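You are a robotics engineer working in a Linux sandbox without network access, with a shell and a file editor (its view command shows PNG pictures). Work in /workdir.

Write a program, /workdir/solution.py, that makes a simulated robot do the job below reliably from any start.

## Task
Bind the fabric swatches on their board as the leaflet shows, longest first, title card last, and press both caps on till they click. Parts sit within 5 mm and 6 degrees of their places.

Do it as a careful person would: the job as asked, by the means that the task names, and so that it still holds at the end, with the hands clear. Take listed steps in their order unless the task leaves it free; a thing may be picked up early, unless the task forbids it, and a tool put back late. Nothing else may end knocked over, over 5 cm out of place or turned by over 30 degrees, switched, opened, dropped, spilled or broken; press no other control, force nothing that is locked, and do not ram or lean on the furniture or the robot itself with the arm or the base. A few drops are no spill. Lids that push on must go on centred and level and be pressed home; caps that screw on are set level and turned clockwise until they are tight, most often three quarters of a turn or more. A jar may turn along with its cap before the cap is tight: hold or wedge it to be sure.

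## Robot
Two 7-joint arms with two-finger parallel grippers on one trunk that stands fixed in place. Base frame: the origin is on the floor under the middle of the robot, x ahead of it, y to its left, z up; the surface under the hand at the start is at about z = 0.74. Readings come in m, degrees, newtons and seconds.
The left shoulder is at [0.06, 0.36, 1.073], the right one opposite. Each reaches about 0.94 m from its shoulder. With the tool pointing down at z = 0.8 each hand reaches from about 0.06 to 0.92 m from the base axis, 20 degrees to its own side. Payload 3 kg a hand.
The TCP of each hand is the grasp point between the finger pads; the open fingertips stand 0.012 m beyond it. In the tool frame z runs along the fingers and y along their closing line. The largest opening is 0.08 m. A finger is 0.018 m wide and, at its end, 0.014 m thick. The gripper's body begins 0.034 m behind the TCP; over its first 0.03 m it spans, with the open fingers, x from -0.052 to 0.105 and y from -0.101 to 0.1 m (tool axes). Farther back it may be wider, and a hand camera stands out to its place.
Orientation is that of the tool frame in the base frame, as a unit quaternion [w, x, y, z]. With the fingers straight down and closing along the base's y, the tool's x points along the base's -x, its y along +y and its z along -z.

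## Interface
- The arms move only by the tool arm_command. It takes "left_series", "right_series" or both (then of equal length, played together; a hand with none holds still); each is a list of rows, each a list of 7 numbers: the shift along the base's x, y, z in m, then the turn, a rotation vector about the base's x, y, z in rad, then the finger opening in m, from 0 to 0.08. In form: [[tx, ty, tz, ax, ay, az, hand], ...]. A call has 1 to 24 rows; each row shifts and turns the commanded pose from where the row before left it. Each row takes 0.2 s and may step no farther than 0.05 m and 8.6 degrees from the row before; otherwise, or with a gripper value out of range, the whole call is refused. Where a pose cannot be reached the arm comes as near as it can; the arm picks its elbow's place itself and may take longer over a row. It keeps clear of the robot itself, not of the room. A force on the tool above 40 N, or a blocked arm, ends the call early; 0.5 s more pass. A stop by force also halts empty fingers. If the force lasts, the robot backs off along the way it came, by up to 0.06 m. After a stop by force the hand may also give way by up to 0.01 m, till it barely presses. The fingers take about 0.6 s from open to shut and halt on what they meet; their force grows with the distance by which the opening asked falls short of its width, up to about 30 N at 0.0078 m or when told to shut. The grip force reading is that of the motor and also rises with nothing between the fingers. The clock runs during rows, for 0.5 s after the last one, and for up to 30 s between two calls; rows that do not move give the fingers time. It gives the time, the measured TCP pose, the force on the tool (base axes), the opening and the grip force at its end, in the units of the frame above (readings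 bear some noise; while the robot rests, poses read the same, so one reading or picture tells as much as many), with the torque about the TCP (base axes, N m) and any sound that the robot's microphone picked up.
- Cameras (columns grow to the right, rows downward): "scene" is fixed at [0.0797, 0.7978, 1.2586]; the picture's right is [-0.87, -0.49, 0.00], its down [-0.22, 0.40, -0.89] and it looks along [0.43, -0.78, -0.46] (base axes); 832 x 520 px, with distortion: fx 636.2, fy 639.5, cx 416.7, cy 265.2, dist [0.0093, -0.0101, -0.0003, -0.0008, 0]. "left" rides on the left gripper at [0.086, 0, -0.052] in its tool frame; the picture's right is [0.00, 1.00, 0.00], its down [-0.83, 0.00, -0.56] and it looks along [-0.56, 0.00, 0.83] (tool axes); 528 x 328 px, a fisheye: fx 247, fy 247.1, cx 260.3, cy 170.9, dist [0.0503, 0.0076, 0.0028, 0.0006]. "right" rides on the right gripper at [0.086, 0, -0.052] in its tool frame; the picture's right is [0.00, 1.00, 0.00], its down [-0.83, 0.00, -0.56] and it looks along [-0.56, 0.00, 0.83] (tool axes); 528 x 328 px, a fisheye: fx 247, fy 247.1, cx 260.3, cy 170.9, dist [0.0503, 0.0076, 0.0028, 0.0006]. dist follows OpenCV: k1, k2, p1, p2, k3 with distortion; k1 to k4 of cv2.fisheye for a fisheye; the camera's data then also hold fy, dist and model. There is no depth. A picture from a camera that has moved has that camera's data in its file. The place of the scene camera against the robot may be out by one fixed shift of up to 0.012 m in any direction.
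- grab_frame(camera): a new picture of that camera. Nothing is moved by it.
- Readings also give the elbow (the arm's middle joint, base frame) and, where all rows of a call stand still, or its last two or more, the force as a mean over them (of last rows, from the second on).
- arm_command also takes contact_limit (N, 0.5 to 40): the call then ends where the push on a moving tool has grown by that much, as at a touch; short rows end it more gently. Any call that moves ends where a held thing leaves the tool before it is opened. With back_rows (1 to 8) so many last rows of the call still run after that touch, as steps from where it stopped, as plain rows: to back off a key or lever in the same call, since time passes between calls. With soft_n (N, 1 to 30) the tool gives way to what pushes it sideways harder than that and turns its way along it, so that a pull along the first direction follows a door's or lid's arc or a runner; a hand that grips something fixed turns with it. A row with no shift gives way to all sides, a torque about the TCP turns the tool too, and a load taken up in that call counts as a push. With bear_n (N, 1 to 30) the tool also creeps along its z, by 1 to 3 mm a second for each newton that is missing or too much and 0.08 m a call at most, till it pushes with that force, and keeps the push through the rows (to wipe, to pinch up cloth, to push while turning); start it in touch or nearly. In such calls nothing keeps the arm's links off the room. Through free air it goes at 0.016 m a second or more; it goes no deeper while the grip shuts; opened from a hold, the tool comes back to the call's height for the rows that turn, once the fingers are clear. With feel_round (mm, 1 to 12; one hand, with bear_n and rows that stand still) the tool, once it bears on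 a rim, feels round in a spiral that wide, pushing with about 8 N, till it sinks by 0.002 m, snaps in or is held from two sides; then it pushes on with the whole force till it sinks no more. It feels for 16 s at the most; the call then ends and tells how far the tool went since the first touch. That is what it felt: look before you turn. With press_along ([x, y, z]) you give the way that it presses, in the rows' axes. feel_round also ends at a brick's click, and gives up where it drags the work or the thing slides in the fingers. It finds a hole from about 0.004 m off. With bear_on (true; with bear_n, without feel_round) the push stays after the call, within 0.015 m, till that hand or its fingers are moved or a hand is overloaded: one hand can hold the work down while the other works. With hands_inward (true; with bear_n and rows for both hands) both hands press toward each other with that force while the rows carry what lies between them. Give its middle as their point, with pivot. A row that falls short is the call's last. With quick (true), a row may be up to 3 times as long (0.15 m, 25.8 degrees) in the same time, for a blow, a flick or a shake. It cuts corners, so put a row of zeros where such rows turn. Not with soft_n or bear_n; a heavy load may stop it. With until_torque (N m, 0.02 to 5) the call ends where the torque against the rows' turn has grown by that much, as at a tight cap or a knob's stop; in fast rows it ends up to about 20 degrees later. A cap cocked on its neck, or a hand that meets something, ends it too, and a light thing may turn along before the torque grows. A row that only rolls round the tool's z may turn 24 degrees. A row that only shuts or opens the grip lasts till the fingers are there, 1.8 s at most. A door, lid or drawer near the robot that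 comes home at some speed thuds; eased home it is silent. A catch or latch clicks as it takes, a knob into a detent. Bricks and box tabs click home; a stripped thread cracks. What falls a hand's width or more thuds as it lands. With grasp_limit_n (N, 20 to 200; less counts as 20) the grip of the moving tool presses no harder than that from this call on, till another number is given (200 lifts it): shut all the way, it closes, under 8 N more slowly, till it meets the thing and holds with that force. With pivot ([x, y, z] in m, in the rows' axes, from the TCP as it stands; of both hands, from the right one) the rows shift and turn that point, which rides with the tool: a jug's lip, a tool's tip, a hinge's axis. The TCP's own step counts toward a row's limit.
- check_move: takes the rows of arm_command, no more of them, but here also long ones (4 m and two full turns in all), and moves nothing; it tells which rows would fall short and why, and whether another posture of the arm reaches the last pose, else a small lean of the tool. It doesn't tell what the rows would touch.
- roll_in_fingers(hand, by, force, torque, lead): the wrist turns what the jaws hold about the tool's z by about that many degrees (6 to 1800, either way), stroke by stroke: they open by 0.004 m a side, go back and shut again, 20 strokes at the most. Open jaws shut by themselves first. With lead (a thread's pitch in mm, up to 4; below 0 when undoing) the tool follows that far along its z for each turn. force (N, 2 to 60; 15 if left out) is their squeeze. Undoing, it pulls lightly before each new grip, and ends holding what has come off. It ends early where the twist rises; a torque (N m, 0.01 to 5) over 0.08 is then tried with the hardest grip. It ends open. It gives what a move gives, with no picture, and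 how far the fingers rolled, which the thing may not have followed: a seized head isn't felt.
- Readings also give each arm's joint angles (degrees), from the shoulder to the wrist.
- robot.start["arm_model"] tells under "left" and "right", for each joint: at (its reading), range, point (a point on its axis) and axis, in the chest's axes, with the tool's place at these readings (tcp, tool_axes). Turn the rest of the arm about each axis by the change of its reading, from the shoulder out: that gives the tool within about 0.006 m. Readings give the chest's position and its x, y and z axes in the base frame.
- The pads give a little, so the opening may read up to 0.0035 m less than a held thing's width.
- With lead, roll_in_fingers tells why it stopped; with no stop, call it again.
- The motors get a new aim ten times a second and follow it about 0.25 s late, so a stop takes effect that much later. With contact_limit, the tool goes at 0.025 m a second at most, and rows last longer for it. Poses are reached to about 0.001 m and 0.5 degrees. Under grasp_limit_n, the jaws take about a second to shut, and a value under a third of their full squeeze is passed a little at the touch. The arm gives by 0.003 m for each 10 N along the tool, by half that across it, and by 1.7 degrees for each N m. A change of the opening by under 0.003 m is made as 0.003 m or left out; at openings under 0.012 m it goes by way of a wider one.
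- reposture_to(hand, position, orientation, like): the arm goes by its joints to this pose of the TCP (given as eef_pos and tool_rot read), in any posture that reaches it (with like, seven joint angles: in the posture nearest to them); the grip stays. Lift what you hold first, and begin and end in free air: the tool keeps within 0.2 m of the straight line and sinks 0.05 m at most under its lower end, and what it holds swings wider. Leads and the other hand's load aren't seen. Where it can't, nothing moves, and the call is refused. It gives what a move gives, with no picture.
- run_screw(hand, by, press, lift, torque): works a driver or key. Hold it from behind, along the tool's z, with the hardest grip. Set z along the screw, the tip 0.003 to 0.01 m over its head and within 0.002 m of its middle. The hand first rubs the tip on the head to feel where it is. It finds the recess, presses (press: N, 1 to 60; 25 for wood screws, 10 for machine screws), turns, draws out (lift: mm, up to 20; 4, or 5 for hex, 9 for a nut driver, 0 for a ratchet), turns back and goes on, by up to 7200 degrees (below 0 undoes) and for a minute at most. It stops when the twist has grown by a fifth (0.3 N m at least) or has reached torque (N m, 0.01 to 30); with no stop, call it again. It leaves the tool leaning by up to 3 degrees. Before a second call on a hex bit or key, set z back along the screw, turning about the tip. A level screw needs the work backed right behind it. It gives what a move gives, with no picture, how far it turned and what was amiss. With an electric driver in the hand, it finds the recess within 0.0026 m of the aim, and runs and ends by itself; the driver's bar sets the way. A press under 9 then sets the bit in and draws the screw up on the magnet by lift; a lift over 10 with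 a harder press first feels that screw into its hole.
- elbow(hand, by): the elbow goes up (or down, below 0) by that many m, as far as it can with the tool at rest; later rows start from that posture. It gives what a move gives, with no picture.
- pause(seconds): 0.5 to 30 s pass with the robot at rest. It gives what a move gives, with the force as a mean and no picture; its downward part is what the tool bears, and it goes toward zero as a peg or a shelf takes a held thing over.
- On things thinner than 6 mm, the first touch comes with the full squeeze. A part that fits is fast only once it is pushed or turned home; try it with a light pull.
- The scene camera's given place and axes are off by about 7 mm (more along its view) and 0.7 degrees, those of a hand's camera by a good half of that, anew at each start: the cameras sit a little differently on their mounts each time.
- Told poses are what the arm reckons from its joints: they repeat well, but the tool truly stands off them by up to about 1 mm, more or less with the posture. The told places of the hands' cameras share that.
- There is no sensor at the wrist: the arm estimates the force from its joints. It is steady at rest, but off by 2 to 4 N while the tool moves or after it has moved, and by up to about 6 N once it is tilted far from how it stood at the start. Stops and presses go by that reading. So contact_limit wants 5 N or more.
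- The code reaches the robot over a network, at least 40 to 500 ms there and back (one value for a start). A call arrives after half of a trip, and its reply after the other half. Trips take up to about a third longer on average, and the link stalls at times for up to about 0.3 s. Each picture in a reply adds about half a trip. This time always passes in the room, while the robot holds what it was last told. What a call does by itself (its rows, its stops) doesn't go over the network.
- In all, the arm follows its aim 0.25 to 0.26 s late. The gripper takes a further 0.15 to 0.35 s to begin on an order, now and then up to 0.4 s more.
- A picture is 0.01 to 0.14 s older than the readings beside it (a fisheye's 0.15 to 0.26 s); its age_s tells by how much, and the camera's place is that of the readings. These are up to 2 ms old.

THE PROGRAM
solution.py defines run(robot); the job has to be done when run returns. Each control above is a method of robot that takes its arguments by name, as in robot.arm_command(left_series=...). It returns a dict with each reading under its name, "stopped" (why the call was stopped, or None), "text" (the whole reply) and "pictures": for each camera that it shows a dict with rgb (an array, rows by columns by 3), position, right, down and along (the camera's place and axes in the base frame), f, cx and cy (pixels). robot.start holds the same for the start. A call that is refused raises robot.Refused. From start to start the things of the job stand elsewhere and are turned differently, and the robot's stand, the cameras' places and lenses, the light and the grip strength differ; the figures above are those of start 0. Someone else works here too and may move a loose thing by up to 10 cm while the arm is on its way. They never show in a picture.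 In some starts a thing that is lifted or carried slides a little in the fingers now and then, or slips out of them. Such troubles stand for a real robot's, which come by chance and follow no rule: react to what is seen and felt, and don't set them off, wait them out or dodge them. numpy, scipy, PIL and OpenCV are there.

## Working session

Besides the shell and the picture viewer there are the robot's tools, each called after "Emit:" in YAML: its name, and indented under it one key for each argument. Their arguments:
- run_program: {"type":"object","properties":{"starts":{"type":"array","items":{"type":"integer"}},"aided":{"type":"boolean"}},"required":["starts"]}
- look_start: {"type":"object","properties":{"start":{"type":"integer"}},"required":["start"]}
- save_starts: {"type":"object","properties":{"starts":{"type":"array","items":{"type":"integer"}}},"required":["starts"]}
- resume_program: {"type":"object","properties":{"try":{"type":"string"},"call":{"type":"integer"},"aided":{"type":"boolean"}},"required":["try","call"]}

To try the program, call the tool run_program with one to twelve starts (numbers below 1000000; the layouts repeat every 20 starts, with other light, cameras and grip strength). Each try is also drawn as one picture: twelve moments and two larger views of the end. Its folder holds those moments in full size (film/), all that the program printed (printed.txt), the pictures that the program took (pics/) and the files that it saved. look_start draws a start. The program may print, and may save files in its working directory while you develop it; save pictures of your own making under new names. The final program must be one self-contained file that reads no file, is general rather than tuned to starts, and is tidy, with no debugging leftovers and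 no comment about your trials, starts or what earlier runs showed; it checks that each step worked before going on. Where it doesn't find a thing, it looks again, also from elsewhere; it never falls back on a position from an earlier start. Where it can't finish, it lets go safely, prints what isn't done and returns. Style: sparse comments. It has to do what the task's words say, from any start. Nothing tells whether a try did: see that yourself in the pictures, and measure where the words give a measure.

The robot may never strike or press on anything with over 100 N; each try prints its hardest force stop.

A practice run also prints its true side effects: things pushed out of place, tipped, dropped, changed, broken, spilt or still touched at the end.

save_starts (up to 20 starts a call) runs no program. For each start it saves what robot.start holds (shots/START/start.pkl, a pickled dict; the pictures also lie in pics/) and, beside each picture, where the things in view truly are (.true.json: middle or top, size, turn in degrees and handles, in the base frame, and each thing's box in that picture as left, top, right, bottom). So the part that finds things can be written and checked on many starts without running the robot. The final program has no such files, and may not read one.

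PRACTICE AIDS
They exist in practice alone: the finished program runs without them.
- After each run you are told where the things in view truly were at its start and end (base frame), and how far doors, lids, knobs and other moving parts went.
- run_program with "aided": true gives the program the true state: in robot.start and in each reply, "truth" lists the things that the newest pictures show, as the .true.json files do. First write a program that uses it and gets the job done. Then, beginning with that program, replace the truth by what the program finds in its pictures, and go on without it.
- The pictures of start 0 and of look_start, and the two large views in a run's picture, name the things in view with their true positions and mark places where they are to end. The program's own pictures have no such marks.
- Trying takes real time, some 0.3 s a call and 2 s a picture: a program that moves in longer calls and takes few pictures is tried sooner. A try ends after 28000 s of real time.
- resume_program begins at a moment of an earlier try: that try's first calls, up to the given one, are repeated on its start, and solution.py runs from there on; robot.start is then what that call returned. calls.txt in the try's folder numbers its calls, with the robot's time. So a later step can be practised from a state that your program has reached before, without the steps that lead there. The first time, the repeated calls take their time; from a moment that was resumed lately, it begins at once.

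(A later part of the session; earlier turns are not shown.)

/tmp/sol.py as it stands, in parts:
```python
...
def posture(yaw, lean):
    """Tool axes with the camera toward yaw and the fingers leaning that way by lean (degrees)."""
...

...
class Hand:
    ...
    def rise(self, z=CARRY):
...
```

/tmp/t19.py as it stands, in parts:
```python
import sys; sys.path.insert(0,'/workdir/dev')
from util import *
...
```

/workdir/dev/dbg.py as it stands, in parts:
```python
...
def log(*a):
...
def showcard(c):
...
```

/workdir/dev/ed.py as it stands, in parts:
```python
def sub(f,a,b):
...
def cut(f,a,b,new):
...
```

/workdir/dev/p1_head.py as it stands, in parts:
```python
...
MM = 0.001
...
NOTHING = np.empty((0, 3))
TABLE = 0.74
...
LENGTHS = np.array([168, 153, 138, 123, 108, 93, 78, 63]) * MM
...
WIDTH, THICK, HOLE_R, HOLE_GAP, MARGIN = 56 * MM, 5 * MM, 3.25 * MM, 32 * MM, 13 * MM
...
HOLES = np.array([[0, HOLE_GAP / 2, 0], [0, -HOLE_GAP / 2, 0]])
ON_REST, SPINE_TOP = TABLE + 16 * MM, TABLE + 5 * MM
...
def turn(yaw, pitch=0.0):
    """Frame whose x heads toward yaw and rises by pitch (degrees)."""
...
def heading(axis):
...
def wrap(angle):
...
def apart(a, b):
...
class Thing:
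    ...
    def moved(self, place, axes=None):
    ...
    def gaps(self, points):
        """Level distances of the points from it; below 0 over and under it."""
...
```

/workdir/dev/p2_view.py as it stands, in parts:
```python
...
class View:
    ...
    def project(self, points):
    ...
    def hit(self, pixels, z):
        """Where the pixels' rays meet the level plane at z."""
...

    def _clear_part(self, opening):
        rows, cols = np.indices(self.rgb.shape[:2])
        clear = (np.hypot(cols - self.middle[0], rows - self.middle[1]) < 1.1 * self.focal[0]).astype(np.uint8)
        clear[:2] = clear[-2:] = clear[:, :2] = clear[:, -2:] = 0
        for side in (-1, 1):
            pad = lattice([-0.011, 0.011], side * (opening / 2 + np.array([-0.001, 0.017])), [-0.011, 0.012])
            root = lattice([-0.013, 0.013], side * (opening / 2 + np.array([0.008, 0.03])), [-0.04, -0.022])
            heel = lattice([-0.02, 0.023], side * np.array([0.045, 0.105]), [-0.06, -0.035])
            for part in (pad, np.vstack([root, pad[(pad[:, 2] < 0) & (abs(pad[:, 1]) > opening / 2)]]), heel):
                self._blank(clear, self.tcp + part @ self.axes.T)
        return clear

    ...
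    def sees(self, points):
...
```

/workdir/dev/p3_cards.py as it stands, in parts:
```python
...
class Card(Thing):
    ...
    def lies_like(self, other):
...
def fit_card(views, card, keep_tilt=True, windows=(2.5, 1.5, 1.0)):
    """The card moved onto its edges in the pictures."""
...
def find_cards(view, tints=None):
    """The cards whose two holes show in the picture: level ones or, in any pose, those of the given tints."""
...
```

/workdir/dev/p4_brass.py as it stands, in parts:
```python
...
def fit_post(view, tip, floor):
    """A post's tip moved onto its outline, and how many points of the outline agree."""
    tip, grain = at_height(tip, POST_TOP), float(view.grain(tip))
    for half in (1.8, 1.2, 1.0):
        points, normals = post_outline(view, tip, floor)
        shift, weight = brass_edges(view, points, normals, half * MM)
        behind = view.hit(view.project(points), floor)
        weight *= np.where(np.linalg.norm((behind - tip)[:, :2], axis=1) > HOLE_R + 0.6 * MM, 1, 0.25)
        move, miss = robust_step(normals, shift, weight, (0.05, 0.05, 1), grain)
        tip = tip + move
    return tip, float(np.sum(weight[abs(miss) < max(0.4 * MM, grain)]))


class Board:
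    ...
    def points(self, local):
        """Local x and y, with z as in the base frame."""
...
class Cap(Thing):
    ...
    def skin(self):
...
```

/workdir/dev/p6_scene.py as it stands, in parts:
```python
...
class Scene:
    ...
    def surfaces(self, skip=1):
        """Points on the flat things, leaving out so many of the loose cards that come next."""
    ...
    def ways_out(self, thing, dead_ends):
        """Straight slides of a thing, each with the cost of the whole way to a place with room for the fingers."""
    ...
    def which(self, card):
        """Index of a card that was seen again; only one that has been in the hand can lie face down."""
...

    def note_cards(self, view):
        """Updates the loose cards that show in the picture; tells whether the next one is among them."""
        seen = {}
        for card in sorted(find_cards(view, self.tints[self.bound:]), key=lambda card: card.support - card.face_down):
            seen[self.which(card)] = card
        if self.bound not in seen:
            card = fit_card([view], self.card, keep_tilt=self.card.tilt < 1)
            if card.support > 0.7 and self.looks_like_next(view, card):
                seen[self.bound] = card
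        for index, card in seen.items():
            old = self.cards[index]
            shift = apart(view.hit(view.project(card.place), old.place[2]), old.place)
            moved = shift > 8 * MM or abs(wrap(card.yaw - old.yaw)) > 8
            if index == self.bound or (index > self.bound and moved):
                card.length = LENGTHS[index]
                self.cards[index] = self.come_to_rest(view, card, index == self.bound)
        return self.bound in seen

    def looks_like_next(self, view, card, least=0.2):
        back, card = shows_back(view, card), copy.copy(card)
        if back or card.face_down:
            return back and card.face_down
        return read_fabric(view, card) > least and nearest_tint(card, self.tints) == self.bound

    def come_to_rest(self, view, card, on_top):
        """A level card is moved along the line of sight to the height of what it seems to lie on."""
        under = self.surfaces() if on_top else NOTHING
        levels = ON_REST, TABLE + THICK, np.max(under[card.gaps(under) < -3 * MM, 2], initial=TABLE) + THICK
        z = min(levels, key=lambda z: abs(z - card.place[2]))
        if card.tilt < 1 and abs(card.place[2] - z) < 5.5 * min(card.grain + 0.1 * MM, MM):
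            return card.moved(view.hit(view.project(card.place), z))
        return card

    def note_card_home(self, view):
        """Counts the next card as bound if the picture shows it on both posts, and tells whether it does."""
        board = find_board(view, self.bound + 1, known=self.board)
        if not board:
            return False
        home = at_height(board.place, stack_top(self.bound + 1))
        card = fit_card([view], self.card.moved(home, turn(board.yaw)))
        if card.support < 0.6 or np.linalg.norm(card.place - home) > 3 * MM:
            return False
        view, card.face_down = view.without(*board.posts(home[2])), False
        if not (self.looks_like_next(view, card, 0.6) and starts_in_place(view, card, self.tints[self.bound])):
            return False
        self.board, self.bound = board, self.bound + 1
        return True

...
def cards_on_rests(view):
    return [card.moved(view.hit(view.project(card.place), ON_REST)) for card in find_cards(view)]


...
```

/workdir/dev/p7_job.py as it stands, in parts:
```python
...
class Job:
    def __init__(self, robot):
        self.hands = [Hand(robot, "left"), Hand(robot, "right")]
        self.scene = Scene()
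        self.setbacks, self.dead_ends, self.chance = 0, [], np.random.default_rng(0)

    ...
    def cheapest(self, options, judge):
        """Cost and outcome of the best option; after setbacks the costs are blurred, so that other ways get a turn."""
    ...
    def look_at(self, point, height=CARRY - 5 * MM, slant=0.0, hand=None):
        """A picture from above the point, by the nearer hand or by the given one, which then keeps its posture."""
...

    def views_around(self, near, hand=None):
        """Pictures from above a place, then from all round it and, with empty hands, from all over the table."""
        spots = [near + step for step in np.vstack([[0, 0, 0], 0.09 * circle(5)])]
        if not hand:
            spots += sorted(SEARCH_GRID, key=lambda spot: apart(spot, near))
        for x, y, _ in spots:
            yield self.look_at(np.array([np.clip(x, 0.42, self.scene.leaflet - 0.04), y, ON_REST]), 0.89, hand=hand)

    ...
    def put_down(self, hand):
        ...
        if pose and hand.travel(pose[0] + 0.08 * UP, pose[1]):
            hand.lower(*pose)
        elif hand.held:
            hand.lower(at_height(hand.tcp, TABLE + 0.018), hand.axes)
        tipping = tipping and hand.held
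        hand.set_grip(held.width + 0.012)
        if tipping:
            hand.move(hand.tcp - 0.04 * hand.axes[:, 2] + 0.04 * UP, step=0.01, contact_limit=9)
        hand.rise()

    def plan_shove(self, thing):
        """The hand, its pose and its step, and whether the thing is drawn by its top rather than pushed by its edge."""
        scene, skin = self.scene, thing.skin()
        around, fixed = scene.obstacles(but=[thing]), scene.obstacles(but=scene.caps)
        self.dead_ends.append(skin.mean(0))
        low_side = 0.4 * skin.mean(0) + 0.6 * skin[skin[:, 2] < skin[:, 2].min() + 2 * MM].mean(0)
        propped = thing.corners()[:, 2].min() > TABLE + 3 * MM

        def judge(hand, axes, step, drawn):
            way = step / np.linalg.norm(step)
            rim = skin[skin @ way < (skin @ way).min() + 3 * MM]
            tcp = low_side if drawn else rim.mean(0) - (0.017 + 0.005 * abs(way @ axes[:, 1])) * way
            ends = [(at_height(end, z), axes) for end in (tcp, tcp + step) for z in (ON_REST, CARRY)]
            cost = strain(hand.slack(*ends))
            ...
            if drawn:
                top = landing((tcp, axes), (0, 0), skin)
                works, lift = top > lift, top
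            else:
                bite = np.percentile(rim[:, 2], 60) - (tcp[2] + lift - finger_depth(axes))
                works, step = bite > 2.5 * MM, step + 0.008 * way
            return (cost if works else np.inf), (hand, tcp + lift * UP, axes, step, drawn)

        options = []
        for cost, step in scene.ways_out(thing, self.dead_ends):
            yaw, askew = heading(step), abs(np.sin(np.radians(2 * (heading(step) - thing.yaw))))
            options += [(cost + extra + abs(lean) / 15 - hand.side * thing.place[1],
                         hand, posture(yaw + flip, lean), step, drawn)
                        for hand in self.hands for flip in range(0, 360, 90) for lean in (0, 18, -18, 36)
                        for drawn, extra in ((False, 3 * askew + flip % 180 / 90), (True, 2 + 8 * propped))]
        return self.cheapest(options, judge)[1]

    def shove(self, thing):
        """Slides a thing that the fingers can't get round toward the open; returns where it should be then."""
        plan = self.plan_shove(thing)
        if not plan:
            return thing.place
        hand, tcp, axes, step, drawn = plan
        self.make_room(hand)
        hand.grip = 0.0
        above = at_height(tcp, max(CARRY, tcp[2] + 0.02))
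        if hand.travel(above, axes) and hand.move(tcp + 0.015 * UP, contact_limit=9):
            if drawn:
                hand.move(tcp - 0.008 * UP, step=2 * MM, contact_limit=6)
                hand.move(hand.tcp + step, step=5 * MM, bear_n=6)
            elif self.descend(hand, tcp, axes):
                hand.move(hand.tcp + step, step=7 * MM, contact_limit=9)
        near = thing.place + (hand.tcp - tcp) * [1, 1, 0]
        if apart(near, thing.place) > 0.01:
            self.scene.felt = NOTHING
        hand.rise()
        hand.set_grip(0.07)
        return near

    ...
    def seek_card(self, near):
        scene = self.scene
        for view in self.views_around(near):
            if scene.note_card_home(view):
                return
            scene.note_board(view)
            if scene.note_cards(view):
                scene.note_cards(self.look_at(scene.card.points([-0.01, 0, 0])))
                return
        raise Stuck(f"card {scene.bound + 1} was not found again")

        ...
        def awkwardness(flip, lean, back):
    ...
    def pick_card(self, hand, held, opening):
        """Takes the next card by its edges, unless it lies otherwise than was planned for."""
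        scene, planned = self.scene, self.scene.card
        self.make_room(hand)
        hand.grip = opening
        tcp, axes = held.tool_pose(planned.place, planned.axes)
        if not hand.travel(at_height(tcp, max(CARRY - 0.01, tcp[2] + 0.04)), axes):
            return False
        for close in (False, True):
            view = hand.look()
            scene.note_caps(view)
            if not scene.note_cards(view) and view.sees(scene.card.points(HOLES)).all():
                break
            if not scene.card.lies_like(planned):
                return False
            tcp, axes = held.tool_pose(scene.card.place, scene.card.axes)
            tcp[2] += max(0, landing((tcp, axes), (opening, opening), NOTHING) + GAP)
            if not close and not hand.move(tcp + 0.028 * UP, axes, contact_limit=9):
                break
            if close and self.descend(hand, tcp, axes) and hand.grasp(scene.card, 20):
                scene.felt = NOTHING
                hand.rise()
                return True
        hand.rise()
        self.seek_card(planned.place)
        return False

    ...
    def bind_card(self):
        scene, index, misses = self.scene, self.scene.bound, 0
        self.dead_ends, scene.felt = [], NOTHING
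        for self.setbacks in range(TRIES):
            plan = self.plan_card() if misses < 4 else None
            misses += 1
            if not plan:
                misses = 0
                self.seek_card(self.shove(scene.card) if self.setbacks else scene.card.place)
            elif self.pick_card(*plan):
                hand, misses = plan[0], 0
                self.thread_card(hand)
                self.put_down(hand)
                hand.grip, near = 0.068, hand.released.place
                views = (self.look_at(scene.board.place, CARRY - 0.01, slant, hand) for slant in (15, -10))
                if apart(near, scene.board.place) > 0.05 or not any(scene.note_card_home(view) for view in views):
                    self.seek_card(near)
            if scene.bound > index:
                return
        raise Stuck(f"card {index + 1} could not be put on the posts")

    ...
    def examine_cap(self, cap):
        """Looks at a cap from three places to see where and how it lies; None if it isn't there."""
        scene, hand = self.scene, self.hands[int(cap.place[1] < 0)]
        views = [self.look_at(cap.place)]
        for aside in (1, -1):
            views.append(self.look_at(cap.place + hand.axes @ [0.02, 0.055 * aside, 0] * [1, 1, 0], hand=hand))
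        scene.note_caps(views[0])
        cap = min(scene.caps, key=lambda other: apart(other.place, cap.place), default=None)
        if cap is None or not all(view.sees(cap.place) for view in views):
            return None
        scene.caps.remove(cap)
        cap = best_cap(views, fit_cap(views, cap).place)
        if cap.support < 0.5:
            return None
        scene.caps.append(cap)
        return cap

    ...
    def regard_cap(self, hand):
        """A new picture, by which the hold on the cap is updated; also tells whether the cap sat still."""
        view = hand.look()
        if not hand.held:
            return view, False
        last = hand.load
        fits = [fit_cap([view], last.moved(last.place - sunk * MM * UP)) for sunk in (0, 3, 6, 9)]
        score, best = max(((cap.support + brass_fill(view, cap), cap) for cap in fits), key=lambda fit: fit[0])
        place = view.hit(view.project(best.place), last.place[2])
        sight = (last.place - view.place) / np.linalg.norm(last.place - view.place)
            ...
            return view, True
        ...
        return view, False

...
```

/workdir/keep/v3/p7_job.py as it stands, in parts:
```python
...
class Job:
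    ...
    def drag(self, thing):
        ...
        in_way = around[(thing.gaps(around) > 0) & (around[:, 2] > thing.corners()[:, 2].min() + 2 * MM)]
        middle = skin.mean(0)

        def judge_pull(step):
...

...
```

```bash
cd /workdir/dev; cat > /tmp/e1.py <<'EOF'
import sys; sys.path.insert(0,'/workdir/dev')
from ed import *
cut('p6_scene.py','    def note_cards(self, view):','    def looks_like_next', '''    def note_cards(self, view):
        """Updates the loose cards that show in the picture; returns how it shows the next one, or None."""
        seen = {}
        for card in sorted(find_cards(view, self.tints[self.bound:]), key=lambda card: card.support - card.face_down):
            seen[self.which(card)] = card
        if self.bound not in seen:
            card = fit_card([view], self.card, keep_tilt=self.card.tilt < 1)
            if card.support > 0.7 and self.looks_like_next(view, card):
                seen[self.bound] = card
        for index in seen.keys() - range(self.bound):
            card, old = seen[index], self.cards[index]
            card.length, place = LENGTHS[index], view.in_line(card.place, old.place[2])
            if apart(place, old.place) > 8 * MM or abs(wrap(card.yaw - old.yaw)) > 8:
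                self.cards[index] = self.come_to_rest(view, card, index == self.bound)
            elif index == self.bound:
                card = fit_card([view], card.moved(place, turn(card.yaw - old.yaw) @ old.axes))
                self.cards[index] = card.moved(view.in_line(card.place, old.place[2]))
        return seen.get(self.bound)

    def measure_card(self, views):
        """Finds the height and the tilt of the next card, which one picture alone leaves in doubt."""
        sightings = [(view, card) for view in views if (card := self.note_cards(view))]
        if len(sightings) > 1 and (card := triangulate(*zip(*sightings))).support > 0.6:
            if card.tilt < 2:
                card = self.come_to_rest(views[0], card.moved(card.place, turn(card.yaw)), True, 1.5 * MM)
            self.cards[self.bound] = card

''')
cut('p6_scene.py','    def come_to_rest','    def note_card_home','''    def come_to_rest(self, view, card, on_top, doubt=None):
        """A level card is moved along the line of sight to the height of what it seems to lie on."""
        under = self.surfaces() if on_top else NOTHING
        levels = ON_REST, TABLE + THICK, np.max(under[card.gaps(under) < -3 * MM, 2], initial=TABLE) + THICK
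        z = min(levels, key=lambda z: abs(z - card.place[2]))
        if card.tilt < 1 and abs(card.place[2] - z) < (doubt or 5.5 * min(card.grain + 0.1 * MM, MM)):
            return card.moved(view.in_line(card.place, z))
        return card

''')
sub('p2_view.py','''    def _clear_part(self, opening):''','''    def in_line(self, point, z):
        """The point at height z that shows where the given one does."""
        return self.place + (point - self.place) * (z - self.place[2]) / (point[..., 2:] - self.place[2])

    def _clear_part(self, opening):''')
sub('p6_scene.py','card.moved(view.hit(view.project(card.place), ON_REST))','card.moved(view.in_line(card.place, ON_REST))')
sub('p4_brass.py','view.hit(view.project(points), floor)','view.in_line(points, floor)')
sub('p7_job.py','view.hit(view.project(best.place), last.place[2])','view.in_line(best.place, last.place[2])')
sub('p7_job.py','''    def views_around(self''','''    def three_views(self, point):
        """Pictures of a point from above it and from either side."""
        views, hand = [self.look_at(point)], self.hands[int(point[1] < 0)]
        for aside in (1, -1):
            views.append(self.look_at(point + hand.axes @ [0.02, 0.055 * aside, 0] * [1, 1, 0], hand=hand))
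        return views

    def views_around(self''')
sub('p7_job.py','''        scene, hand = self.scene, self.hands[int(cap.place[1] < 0)]
        views = [self.look_at(cap.place)]
        for aside in (1, -1):
            views.append(self.look_at(cap.place + hand.axes @ [0.02, 0.055 * aside, 0] * [1, 1, 0], hand=hand))
''','''        scene, views = self.scene, self.three_views(cap.place)
''')
sub('p7_job.py','scene.note_cards(self.look_at(scene.card.points([-0.01, 0, 0])))','scene.measure_card(self.three_views(scene.card.points([-0.01, 0, 0])))')
sub('p7_job.py','''            if not scene.note_cards(view) and view.sees(scene.card.points(HOLES)).all():
                break
            if not scene.card.lies_like(planned):
                return False
''','''            missing = not scene.note_cards(view) and view.sees(scene.card.points(HOLES)).all()
            if missing or not scene.card.lies_like(planned):
                break
''')
sub('p7_job.py','''        hand.rise()
        self.seek_card(planned.place)''','''        hand.rise()
        self.seek_card(scene.card.place)''')
# shove memory and direction
sub('p7_job.py','self.setbacks, self.dead_ends, self.chance = 0, [], np.random.default_rng(0)','self.setbacks, self.shoves, self.chance = 0, [], np.random.default_rng(0)')
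s=open('p7_job.py').read().replace('self.dead_ends, scene.felt = [], NOTHING','self.shoves, scene.felt = [], NOTHING'); open('p7_job.py','w').write(s)
sub('p7_job.py','''        self.dead_ends.append(skin.mean(0))
        low_side = 0.4 * skin.mean(0) + 0.6''','''        middle = skin.mean(0)
        low_side = 0.4 * middle + 0.6''')
cut('p7_job.py','''        options = []
        for cost, step in scene.ways_out''','    def shove(self, thing):','''        def awkwardness(step, drawn, flip, lean):
            cost = abs(lean) / 15 + flip % 180 / 90
            cost += 4 * sum(was_drawn == drawn and apart(place, middle) < 0.015 and abs(wrap(yaw - heading(step))) < 30
                            for place, yaw, was_drawn in self.shoves)
            if drawn:
                return cost + 2 + 8 * propped + 4 * (flip == 180 and lean <= 0)
            return cost + 3 * abs(np.sin(np.radians(2 * (heading(step) - thing.yaw))))

        options = [(cost + awkwardness(step, drawn, flip, lean) - hand.side * thing.place[1],
                    hand, posture(heading(step) + flip, lean), step, drawn)
                   for cost, step in scene.ways_out(thing, [middle] + [place for place, _, _ in self.shoves])
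                   for hand in self.hands for flip in range(0, 360, 90) for lean in (0, 18, -18, 36)
                   for drawn in (False, True)]
        return self.cheapest(options, judge)[1]

''')
sub('p7_job.py','''        hand, tcp, axes, step, drawn = plan
''','''        hand, tcp, axes, step, drawn = plan
        self.shoves.append((thing.skin().mean(0), heading(step), drawn))
''')
EOF
python /tmp/e1.py
cat >> dbg.py <<'EOF'
_tri=triangulate
def triangulate(views,cards):
    r=_tri(views,cards)
    for c in cards: log('   single',showcard(c))
    log('   STEREO',showcard(r)); return r
EOF
./mk.sh dbg.py gap.py; cd ..; python -c "import solution"; cat /tmp/t19.py | head -30; python dev/rep.py 035
```

```text
import sys; sys.path.insert(0,'/workdir/dev')
from util import *
r='/workdir/runs/'+sys.argv[1]; L=open(r+'/log.txt').read().split('\n'); last={}
for i,l in enumerate(L):
    if l.startswith('  look'):
        T=pickle.load(open(r+'/'+l.split()[1],'rb'))['truth'] or []
        for t in T:
            if 'rest' in t['name'] or 'board' in t['name']:
                k=(t['name'],t['centre'][1]>0 and 'rest' in t['name'])
                if k in last and (apart(last[k]['centre'],t['centre'])>0.004 or abs(last[k]['yaw']-t['yaw'])>2): print(i+1,l,k,last[k]['centre'],last[k]['yaw'],'->',t['centre'],t['yaw'])
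                last[k]=t
035_start83 solution.py:416: RuntimeWarning: divide by zero encountered in divide /   like = np.minimum(like, ramp(pattern inj=4 homeF=10 seekC=8 held=1 put=1 shove=6 oor=1 str=1
     END cards ok caps [(0.748, 0), (0.748, 0)] board moved 0
035_start101 Not done: scenario over; 8 of 8 cards and 0 of 2 caps are on. inj=4 homeF=32 seekC=24 shove=32 slip=2 touch9=2 held=2 put=2 pickF=1 40N=1
     END cards ok caps [(0.748, 0), (0.748, 0)] board moved 1
```

Emit:
run_program:
  starts: [83,101,4,12]
  aided: true

```text
start 83: the program ran to its end; ended at 667 s after 417 calls; force stops 1, the hardest at 40 N; side effects: none; picture: runs/036_start83/film.png
truly, at the start (base frame, m): swatch board middle [0.624, -0.007, 0.771], turned -76.0 degrees; fabric swatch middle [0.636, -0.214, 0.753], turned -89.0 degrees; fabric swatch middle [0.605, 0.275, 0.753], turned -96.0 degrees; fabric swatch middle [0.586, 0.102, 0.753], turned -96.0 degrees; fabric swatch middle [0.64, -0.388, 0.753], turned -89.0 degrees; fabric swatch middle [0.614, 0.362, 0.753], turned -96.0 degrees; fabric swatch middle [0.634, -0.127, 0.753], turned -89.0 degrees; fabric swatch middle [0.595, 0.189, 0.753], turned -96.0 degrees; title card middle [0.638, -0.301, 0.753], turned -89.0 degrees; brass cap middle [0.436, 0.235, 0.748], turned -121.0 degrees; brass cap middle [0.494, -0.28, 0.748], turned 31.0 degrees; card rest middle [0.6, 0.232, 0.745], turned -96.0 degrees; card rest middle [0.637, -0.258, 0.745], turned -89.0 degrees; swatch leaflet middle [0.861, -0.111, 0.873], turned -96.0 degrees
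truly, at the end (base frame, m): swatch board middle [0.624, -0.006, 0.771], turned -76.0 degrees; fabric swatch middle [0.621, -0.008, 0.754], turned -76.0 degrees; fabric swatch middle [0.627, -0.005, 0.759], turned -76.0 degrees; fabric swatch middle [0.635, -0.004, 0.764], turned -76.0 degrees; fabric swatch middle [0.642, -0.001, 0.769], turned -75.0 degrees; fabric swatch middle [0.649, 0.0, 0.774], turned -76.0 degrees; fabric swatch middle [0.656, 0.002, 0.779], turned -76.0 degrees; fabric swatch middle [0.664, 0.004, 0.784], turned -76.0 degrees; title card middle [0.671, 0.006, 0.789], turned -76.0 degrees; brass cap middle [0.436, 0.235, 0.748], turned -121.0 degrees; brass cap middle [0.494, -0.28, 0.748], turned 31.0 degrees; card rest middle [0.645, -0.256, 0.745], turned -90.0 degrees; card rest middle [0.6, 0.233, 0.745], turned -97.0 degrees; mitten pack middle [0.59, -0.78, 0.748], turned -4.0 degrees; folded bib middle [0.45, -0.78, 0.748], turned 3.0 degrees; swatch leaflet middle [0.861, -0.111, 0.873], turned -96.0 degrees
Not done: scenario over; 8 of 8 cards and 0 of 2 caps are on.

start 101: the program ran to its end; ended at 658 s after 372 calls; force stops 1, the hardest at 40 N; side effects: none; picture: runs/036_start101/film.png
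truly, at the start (base frame, m): swatch board middle [0.678, 0.0, 0.771], turned -90.0 degrees; fabric swatch middle [0.58, -0.214, 0.753], turned -79.0 degrees; fabric swatch middle [0.591, 0.302, 0.753], turned -102.0 degrees; fabric swatch middle [0.554, 0.132, 0.753], turned -102.0 degrees; fabric swatch middle [0.614, -0.384, 0.753], turned -79.0 degrees; fabric swatch middle [0.609, 0.387, 0.753], turned -102.0 degrees; fabric swatch middle [0.563, -0.128, 0.753], turned -79.0 degrees; fabric swatch middle [0.572, 0.217, 0.753], turned -102.0 degrees; title card middle [0.597, -0.299, 0.753], turned -79.0 degrees; brass cap middle [0.514, -0.043, 0.748], turned -96.0 degrees; brass cap middle [0.537, -0.001, 0.748], turned -144.0 degrees; card rest middle [0.589, -0.256, 0.745], turned -79.0 degrees; card rest middle [0.582, 0.26, 0.745], turned -102.0 degrees; swatch leaflet middle [0.925, -0.029, 0.873], turned -81.0 degrees
truly, at the end (base frame, m): swatch board middle [0.678, 0.0, 0.771], turned -90.0 degrees; fabric swatch middle [0.675, 0.0, 0.754], turned -90.0 degrees; fabric swatch middle [0.682, 0.0, 0.759], turned -90.0 degrees; fabric swatch middle [0.69, 0.0, 0.764], turned -90.0 degrees; fabric swatch middle [0.697, 0.0, 0.769], turned -90.0 degrees; fabric swatch middle [0.705, 0.0, 0.774], turned -90.0 degrees; fabric swatch middle [0.712, 0.0, 0.779], turned -90.0 degrees; fabric swatch middle [0.719, 0.0, 0.784], turned -90.0 degrees; title card middle [0.727, 0.0, 0.789], turned -90.0 degrees; brass cap middle [0.514, -0.043, 0.748], turned -96.0 degrees; brass cap middle [0.537, -0.001, 0.748], turned -144.0 degrees; card rest middle [0.582, 0.26, 0.745], turned -102.0 degrees; card rest middle [0.589, -0.256, 0.745], turned -79.0 degrees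; mitten pack middle [0.64, -0.78, 0.748], turned -4.0 degrees; folded bib middle [0.5, -0.78, 0.748], turned 3.0 degrees
Not done: scenario over; 8 of 8 cards and 0 of 2 caps are on.

start 4: the program ran to its end; ended at 778 s after 432 calls; force stops 0; side effects: none; picture: runs/036_start4/film.png
truly, at the start (base frame, m): swatch board middle [0.615, 0.049, 0.771], turned -87.0 degrees; fabric swatch middle [0.721, -0.126, 0.753], turned -91.0 degrees; fabric swatch middle [0.705, 0.37, 0.753], turned -84.0 degrees; fabric swatch middle [0.721, 0.197, 0.753], turned -84.0 degrees; fabric swatch middle [0.719, -0.3, 0.753], turned -91.0 degrees; fabric swatch middle [0.696, 0.457, 0.753], turned -84.0 degrees; fabric swatch middle [0.722, -0.039, 0.753], turned -91.0 degrees; fabric swatch middle [0.713, 0.283, 0.753], turned -84.0 degrees; title card middle [0.72, -0.213, 0.753], turned -91.0 degrees; brass cap middle [0.528, -0.079, 0.748], turned 5.0 degrees; brass cap middle [0.476, -0.036, 0.748], turned -89.0 degrees; card rest middle [0.709, 0.327, 0.745], turned -84.0 degrees; card rest middle [0.721, -0.17, 0.745], turned -91.0 degrees
truly, at the end (base frame, m): swatch board middle [0.616, 0.05, 0.771], turned -86.0 degrees; fabric swatch middle [0.612, 0.049, 0.754], turned -86.0 degrees; fabric swatch middle [0.62, 0.05, 0.759], turned -86.0 degrees; fabric swatch middle [0.628, 0.05, 0.764], turned -86.0 degrees; fabric swatch middle [0.634, 0.052, 0.769], turned -87.0 degrees; fabric swatch middle [0.642, 0.052, 0.774], turned -87.0 degrees; fabric swatch middle [0.65, 0.052, 0.779], turned -86.0 degrees; fabric swatch middle [0.658, 0.052, 0.784], turned -86.0 degrees; title card middle [0.665, 0.053, 0.789], turned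 -87.0 degrees; brass cap middle [0.528, -0.079, 0.748], turned 5.0 degrees; brass cap middle [0.476, -0.036, 0.748], turned -89.0 degrees; card rest middle [0.709, 0.327, 0.745], turned -85.0 degrees; folded bib middle [0.55, -0.68, 0.748], turned 3.0 degrees; mitten pack middle [0.69, -0.68, 0.748], turned -4.0 degrees; card rest middle [0.72, -0.171, 0.745], turned -91.0 degrees; teal mailer left inner wall middle [0.588, -0.786, 0.741], turned to 0.0 degrees (shut 90.0, open 0.0)
truly, parts that move: teal mailer left inner wall turns from 90 (shut) to 0 (open) degrees: 0 at the start, 0 to 0 on the way, 0 at the end
Not done: scenario over; 8 of 8 cards and 0 of 2 caps are on.

start 12: the program ran to its end; ended at 1120 s after 562 calls; force stops 0; side effects: none; picture: runs/036_start12/film.png
truly, at the start (base frame, m): swatch board middle [0.737, 0.052, 0.771], turned 85.0 degrees; fabric swatch middle [0.724, -0.131, 0.753], turned -90.0 degrees; fabric swatch middle [0.703, 0.33, 0.753], turned -101.0 degrees; fabric swatch middle [0.669, 0.159, 0.753], turned -101.0 degrees; fabric swatch middle [0.724, -0.305, 0.753], turned -90.0 degrees; fabric swatch middle [0.72, 0.415, 0.753], turned -101.0 degrees; fabric swatch middle [0.724, -0.044, 0.753], turned -90.0 degrees; fabric swatch middle [0.686, 0.245, 0.753], turned -101.0 degrees; title card middle [0.724, -0.218, 0.753], turned -90.0 degrees; brass cap middle [0.52, 0.287, 0.748], turned 109.0 degrees; brass cap middle [0.606, -0.048, 0.748], turned -140.0 degrees; card rest middle [0.724, -0.174, 0.745], turned -90.0 degrees; card rest middle [0.695, 0.287, 0.745], turned -101.0 degrees; swatch leaflet middle [0.959, 0.053, 0.873], turned -92.0 degrees
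truly, at the end (base frame, m): swatch board middle [0.738, 0.052, 0.771], turned 85.0 degrees; fabric swatch middle [0.741, 0.051, 0.754], turned 85.0 degrees; fabric swatch middle [0.734, 0.052, 0.759], turned 85.0 degrees; fabric swatch middle [0.725, 0.052, 0.764], turned 85.0 degrees; fabric swatch middle [0.719, 0.054, 0.769], turned 86.0 degrees; fabric swatch middle [0.712, 0.054, 0.774], turned 85.0 degrees; fabric swatch middle [0.704, 0.055, 0.779], turned 86.0 degrees; fabric swatch middle [0.697, 0.055, 0.784], turned 86.0 degrees; title card middle [0.689, 0.056, 0.789], turned 86.0 degrees; brass cap middle [0.52, 0.287, 0.748], turned 109.0 degrees; brass cap middle [0.596, -0.038, 0.748], turned -156.0 degrees; card rest middle [0.694, 0.287, 0.745], turned -101.0 degrees; card rest middle [0.665, -0.16, 0.745], turned -87.0 degrees; mitten pack middle [0.64, -0.73, 0.748], turned -4.0 degrees; folded bib middle [0.5, -0.73, 0.748], turned 3.0 degrees; teal mailer left inner wall middle [0.538, -0.836, 0.741], turned to 0.0 degrees (shut 90.0, open 0.0)
truly, parts that move: teal mailer left inner wall turns from 90 (shut) to 0 (open) degrees: 0 at the start, 0 to 0 on the way, 0 at the end
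Not done: scenario over; 8 of 8 cards and 0 of 2 caps are on.
```

```bash
cd /workdir; python dev/rep.py 036; grep -h -E "STEREO|single" runs/036_start*/log.txt | awk '{print}' | cut -c1-130 | head -90; python /tmp/t19.py 036_start12
```

```text
036_start4 Not done: scenario over; 8 of 8 cards and 0 of 2 caps are on. touch7=1 inj=4 homeF=11 seekC=11 held=1 put=1 slip=1 shove=10
     END cards ok caps [(0.748, 0), (0.748, 0)] board moved 1
036_start12 Not done: scenario over; 8 of 8 cards and 0 of 2 caps are on. slip=3 homeF=23 seekC=20 held=1 put=1 inj=4 shove=20 touch9=3 pickF=2 str=1
     END [('card rest', np.float64(0.061), 3.0)] caps [(0.748, 0), (0.748, 0)] board moved 1
036_start83 Not done: scenario over; 8 of 8 cards and 0 of 2 caps are on. inj=4 homeF=11 seekC=10 held=2 put=2 shove=8 40N=1 touch9=1 oor=1 str=1
     END [('card rest', np.float64(0.008), -1.0)] caps [(0.748, 0), (0.748, 0)] board moved 1
036_start101 Not done: scenario over; 8 of 8 cards and 0 of 2 caps are on. inj=4 homeF=11 seekC=9 shove=8 slip=1 40N=1
     END cards ok caps [(0.748, 0), (0.748, 0)] board moved 0
   single at [630.3, 338.9, 748.1] yaw -12 pitch 0 roll 0 sup 1.00 | err [1.2, 0.3, -0.4] true tilt 0
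   single at [630.0, 339.1, 748.4] yaw -12 pitch 0 roll 0 sup 1.00 | err [0.9, 0.6, -0.1] true tilt 0
   single at [630.2, 338.5, 749.2] yaw -12 pitch 0 roll 0 sup 1.00 | err [1.1, -0.2, 0.7] true tilt 0
   STEREO at [630.3, 338.8, 749.5] yaw -12 pitch -0 roll -0 sup 0.97 | err [1.1, 0.2, 1.0] true tilt 0
   single at [576.0, 350.5, 744.5] yaw -12 pitch 0 roll 0 sup 0.98 | err [1.9, -0.0, -0.0] true tilt 0
   single at [575.6, 351.3, 744.7] yaw -11 pitch 0 roll 0 sup 0.97 | err [1.4, 0.5, 0.2] true tilt 0
   single at [575.7, 350.0, 744.5] yaw -12 pitch 0 roll 0 sup 1.00 | err [1.6, -0.7, 0.0] true tilt 0
   STEREO at [576.2, 350.6, 746.2] yaw -12 pitch 1 roll 1 sup 0.93 | err [2.1, 0.1, 0.9] true tilt 0
   single at [712.1, -2.1, 776.8] yaw -0 pitch 0 roll 0 sup 1.00 | err [0.1, -0.9, 0.3] true tilt 0
   single at [712.1, -2.0, 776.8] yaw -0 pitch 0 roll 0 sup 0.99 | err [0.1, -0.8, 0.3] true tilt 0
   single at [712.3, -2.4, 777.1] yaw -0 pitch 0 roll 0 sup 0.98 | err [0.3, -1.3, 0.6] true tilt 0
   STEREO at [712.2, -2.2, 777.4] yaw -0 pitch -0 roll -0 sup 0.97 | err [0.2, -1.1, 1.1] true tilt 0
   single at [634.8, -159.4, 745.4] yaw 11 pitch -5 roll -0 sup 0.99 | err [0.9, -1.0, 0.8] true tilt 4
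   single at [634.4, -158.6, 744.2] yaw 11 pitch -4 roll 2 sup 1.00 | err [0.4, -0.1, -1.0] true tilt 4
   single at [634.7, -159.9, 744.7] yaw 11 pitch -4 roll -1 sup 1.00 | err [0.8, -1.5, -0.6] true tilt 4
   STEREO at [634.8, -159.4, 746.3] yaw 11 pitch -4 roll -0 sup 0.99 | err [0.8, -1.0, 1.0] true tilt 4
   single at [609.4, 254.2, 752.6] yaw -12 pitch -1 roll -7 sup 1.00 | err [1.9, 0.5, 0.5] true tilt 7
   single at [608.2, 255.8, 749.4] yaw -13 pitch 1 roll -5 sup 1.00 | err [0.9, 2.5, -3.5] true tilt 7
   single at [608.9, 254.1, 751.9] yaw -12 pitch 0 roll -8 sup 1.00 | err [1.5, 0.2, -0.7] true tilt 7
   STEREO at [609.3, 254.3, 753.0] yaw -12 pitch -0 roll -7 sup 1.00 | err [1.8, 0.6, 0.6] true tilt 7
   single at [660.4, 242.8, 744.8] yaw -13 pitch 0 roll 0 sup 0.99 | err [1.0, 0.6, 0.3] true tilt 0
   single at [660.3, 243.5, 744.2] yaw -13 pitch 0 roll 0 sup 0.98 | err [0.9, 1.2, -0.3] true tilt 0
   single at [660.0, 242.4, 744.0] yaw -13 pitch 0 roll 0 sup 1.00 | err [0.6, 0.2, -0.5] true tilt 0
   STEREO at [660.3, 242.9, 745.3] yaw -13 pitch -1 roll 0 sup 1.00 | err [0.9, 0.7, 1.1] true tilt 0
   single at [620.0, -250.3, 750.0] yaw 11 pitch -12 roll -7 sup 0.90 | err [0.8, -1.1, 5.4] true tilt 7
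   single at [620.4, -250.4, 748.9] yaw 12 pitch -9 roll -2 sup 0.99 | err [1.1, -1.4, 3.5] true tilt 7
   single at [620.6, -249.9, 747.6] yaw 12 pitch -9 roll 2 sup 0.98 | err [1.3, -0.8, 1.9] true tilt 7
   STEREO at [620.2, -250.1, 747.2] yaw 12 pitch -7 roll 0 sup 0.92 | err [0.9, -1.0, 1.0] true tilt 7
   single at [650.9, -243.7, 745.6] yaw 12 pitch 6 roll 0 sup 1.00 | err [1.1, -0.5, -0.8] true tilt 0
   single at [651.1, -243.3, 744.9] yaw 12 pitch 0 roll 0 sup 1.00 | err [1.0, -0.2, 0.4] true tilt 0
   single at [650.9, -243.7, 745.1] yaw 12 pitch 0 roll 0 sup 1.00 | err [0.8, -0.6, 0.6] true tilt 0
   STEREO at [651.0, -243.6, 745.4] yaw 12 pitch 1 roll -0 sup 0.98 | err [1.0, -0.5, 0.6] true tilt 0
   single at [653.1, -242.4, 745.1] yaw 12 pitch 0 roll 0 sup 0.92 | err [1.0, -0.3, 0.6] true tilt 0
   single at [652.9, -242.3, 745.0] yaw 12 pitch 0 roll 0 sup 1.00 | err [0.8, -0.2, 0.5] true tilt 0
   single at [654.0, -240.8, 750.9] yaw 11 pitch -1 roll 6 sup 0.98 | err [1.8, 1.8, 6.9] true tilt 0
   STEREO at [653.1, -242.4, 745.3] yaw 12 pitch 1 roll -0 sup 0.97 | err [1.0, -0.3, 0.5] true tilt 0
   single at [799.9, -128.3, 755.8] yaw 1 pitch 0 roll 0 sup 1.00 | err [1.0, -0.1, 0.3] true tilt 0
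   single at [799.5, -127.9, 756.0] yaw 2 pitch 0 roll 0 sup 0.97 | err [0.5, 0.1, 0.5] true tilt 0
   single at [800.1, -128.9, 755.8] yaw 1 pitch 0 roll 0 sup 1.00 | err [1.1, -0.7, 0.3] true tilt 0
   STEREO at [799.8, -128.3, 757.1] yaw 1 pitch 0 roll -0 sup 0.97 | err [0.8, -0.2, 1.5] true tilt 0
   single at [467.4, -113.5, 745.2] yaw 170 pitch 0 roll 0 sup 0.99 | err [0.3, 0.2, 0.7] true tilt 0
   single at [466.6, -113.0, 744.9] yaw 170 pitch 0 roll 0 sup 1.00 | err [-0.5, 0.3, 0.4] true tilt 0
   single at [467.1, -114.1, 744.4] yaw 170 pitch 0 roll 0 sup 0.99 | err [0.0, -0.4, -0.1] true tilt 0
   STEREO at [467.5, -113.4, 745.9] yaw 170 pitch -0 roll -0 sup 0.99 | err [0.4, 0.1, 1.8] true tilt 0
   single at [754.3, 364.3, 748.1] yaw -11 pitch 0 roll 0 sup 0.82 | err [1.1, -0.6, -0.4] true tilt 0
   single at [753.0, 365.8, 745.9] yaw -13 pitch 4 roll 3 sup 1.00 | err [0.3, 1.7, -5.2] true tilt 0
   single at [753.9, 364.2, 748.2] yaw -11 pitch 0 roll 0 sup 0.92 | err [0.7, -0.9, -0.3] true tilt 0
   STEREO at [754.0, 364.6, 749.2] yaw -11 pitch 0 roll 0 sup 0.86 | err [0.8, -0.4, 0.7] true tilt 0
   single at [686.4, 377.7, 743.6] yaw -11 pitch 0 roll 0 sup 1.00 | err [0.2, -0.2, -0.9] true tilt 0
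   single at [686.3, 378.5, 743.3] yaw -11 pitch 0 roll 0 sup 0.93 | err [0.1, 0.5, -1.2] true tilt 0
   single at [686.5, 377.1, 743.9] yaw -11 pitch 0 roll 0 sup 0.98 | err [0.3, -0.8, -0.6] true tilt 0
   STEREO at [686.4, 377.8, 744.9] yaw -11 pitch 1 roll -0 sup 0.90 | err [0.3, -0.1, -0.1] true tilt 0
   single at [740.7, -87.6, 750.4] yaw 0 pitch 5 roll 1 sup 1.00 | err [0.5, -0.7, -0.8] true tilt 4
   single at [739.5, -86.4, 747.0] yaw -1 pitch 6 roll 4 sup 1.00 | err [-0.6, 1.1, -4.7] true tilt 4
   single at [740.7, -87.9, 750.8] yaw 0 pitch 0 roll 0 sup 0.92 | err [0.2, -0.9, 2.3] true tilt 4
   STEREO at [740.5, -87.6, 751.5] yaw 0 pitch 4 roll -0 sup 0.96 | err [0.3, -0.7, 0.6] true tilt 4
   single at [698.3, -87.5, 744.5] yaw 0 pitch 0 roll 0 sup 0.99 | err [0.8, 0.3, -0.0] true tilt 0
   single at [697.9, -87.6, 744.7] yaw 0 pitch 0 roll 0 sup 1.00 | err [0.4, 0.3, 0.2] true tilt 0
   single at [698.4, -88.0, 745.1] yaw 0 pitch 0 roll 0 sup 1.00 | err [0.9, -0.2, 0.6] true tilt 0
   STEREO at [698.3, -87.7, 745.4] yaw 0 pitch -0 roll -0 sup 0.98 | err [0.8, 0.1, 1.0] true tilt 0
   single at [734.6, 282.3, 752.2] yaw -12 pitch 0 roll 0 sup 0.77 | err [0.2, -0.2, -0.3] true tilt 8
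   single at [734.6, 281.9, 752.5] yaw -12 pitch 1 roll 9 sup 0.86 | err [0.3, -0.2, -0.3] true tilt 8
   single at [734.8, 281.5, 751.3] yaw -12 pitch -1 roll 6 sup 0.94 | err [0.3, -0.9, -0.8] true tilt 8
   STEREO at [734.7, 281.9, 752.5] yaw -12 pitch -2 roll 8 sup 0.86 | err [0.3, -0.6, 0.8] true tilt 8
   single at [669.8, 292.0, 743.6] yaw -11 pitch 0 roll 0 sup 0.93 | err [0.3, 0.1, -0.9] true tilt 0
   single at [669.1, 293.1, 743.0] yaw -11 pitch 0 roll 0 sup 0.97 | err [-0.4, 1.2, -1.5] true tilt 0
   single at [669.1, 291.8, 743.7] yaw -11 pitch 0 roll 0 sup 0.98 | err [-0.4, -0.1, -0.8] true tilt 0
   STEREO at [669.4, 292.2, 744.7] yaw -11 pitch -1 roll 0 sup 0.92 | err [-0.1, 0.3, 0.5] true tilt 0
   single at [670.2, 290.0, 750.1] yaw -10 pitch -2 roll -10 sup 0.88 | err [0.4, 0.1, 0.7] true tilt 12
   single at [670.1, 290.1, 750.4] yaw -10 pitch -1 roll -13 sup 0.97 | err [0.4, 0.0, 0.4] true tilt 12
   STEREO at [670.1, 290.2, 751.0] yaw -10 pitch -1 roll -12 sup 0.90 | err [0.4, 0.3, 1.0] true tilt 12
   single at [703.1, 241.6, 758.2] yaw 29 pitch 4 roll 6 sup 0.92 | err [0.5, 0.2, 1.1] true tilt 9
   single at [703.0, 242.3, 757.2] yaw 29 pitch 5 roll 7 sup 0.98 | err [0.4, 0.9, -0.3] true tilt 9
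   single at [701.9, 239.9, 752.0] yaw 32 pitch 0 roll 0 sup 0.69 | err [-0.2, -2.9, -3.5] true tilt 9
   STEREO at [703.0, 241.6, 758.3] yaw 29 pitch 5 roll 7 sup 0.95 | err [0.5, 0.4, 0.5] true tilt 9
   single at [741.6, -87.4, 749.3] yaw 0 pitch 0 roll 0 sup 0.76 | err [0.1, -0.4, 0.8] true tilt 0
   single at [741.2, -86.9, 748.1] yaw 0 pitch 0 roll 0 sup 0.96 | err [-0.3, 0.0, -0.4] true tilt 0
   single at [741.8, -87.6, 748.5] yaw 0 pitch 0 roll 0 sup 0.98 | err [0.3, -0.7, 0.0] true tilt 0
   STEREO at [741.7, -87.3, 749.6] yaw 0 pitch -8 roll 0 sup 0.90 | err [0.0, -0.5, 3.5] true tilt 0
   single at [676.5, -86.6, 749.0] yaw 3 pitch -3 roll 4 sup 0.92 | err [-0.1, -0.5, 1.5] true tilt 0
   single at [676.0, -85.5, 747.5] yaw 3 pitch -3 roll 3 sup 0.96 | err [-0.6, 0.5, -0.0] true tilt 0
   single at [676.7, -86.8, 748.9] yaw 4 pitch 0 roll 0 sup 1.00 | err [0.3, -1.0, 0.4] true tilt 0
   STEREO at [676.6, -86.4, 749.9] yaw 3 pitch 1 roll -0 sup 0.92 | err [0.1, -0.5, 1.2] true tilt 0
   single at [676.5, -86.7, 749.5] yaw 3 pitch 0 roll 0 sup 0.78 | err [0.0, 0.2, 1.0] true tilt 0
   single at [675.9, -86.7, 748.9] yaw 4 pitch 0 roll 0 sup 0.99 | err [-0.5, 0.2, 0.4] true tilt 0
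   single at [676.6, -87.3, 748.7] yaw 4 pitch 0 roll 0 sup 1.00 | err [0.2, -0.4, 0.2] true tilt 0
   STEREO at [676.5, -86.8, 749.7] yaw 4 pitch 1 roll -0 sup 0.88 | err [0.0, 0.0, 1.0] true tilt 0
   single at [637.9, -88.6, 752.2] yaw 4 pitch -1 roll -15 sup 0.96 | err [0.5, -0.4, 8.1] true tilt 0
   single at [637.4, -88.8, 744.1] yaw 4 pitch 0 roll 0 sup 1.00 | err [-0.1, -0.1, -0.4] true tilt 0
   single at [638.6, -86.3, 754.2] yaw 4 pitch 0 roll 7 sup 1.00 | err [1.2, 2.8, 9.7] true tilt 0
614   look v136.pkl ('card rest', False) [0.724, -0.174, 0.745] -90.0 -> [0.669, -0.174, 0.745] -86.0
820   look v173.pkl ('card rest', False) [0.671, -0.174, 0.745] -86.0 -> [0.665, -0.16, 0.745] -87.0
```

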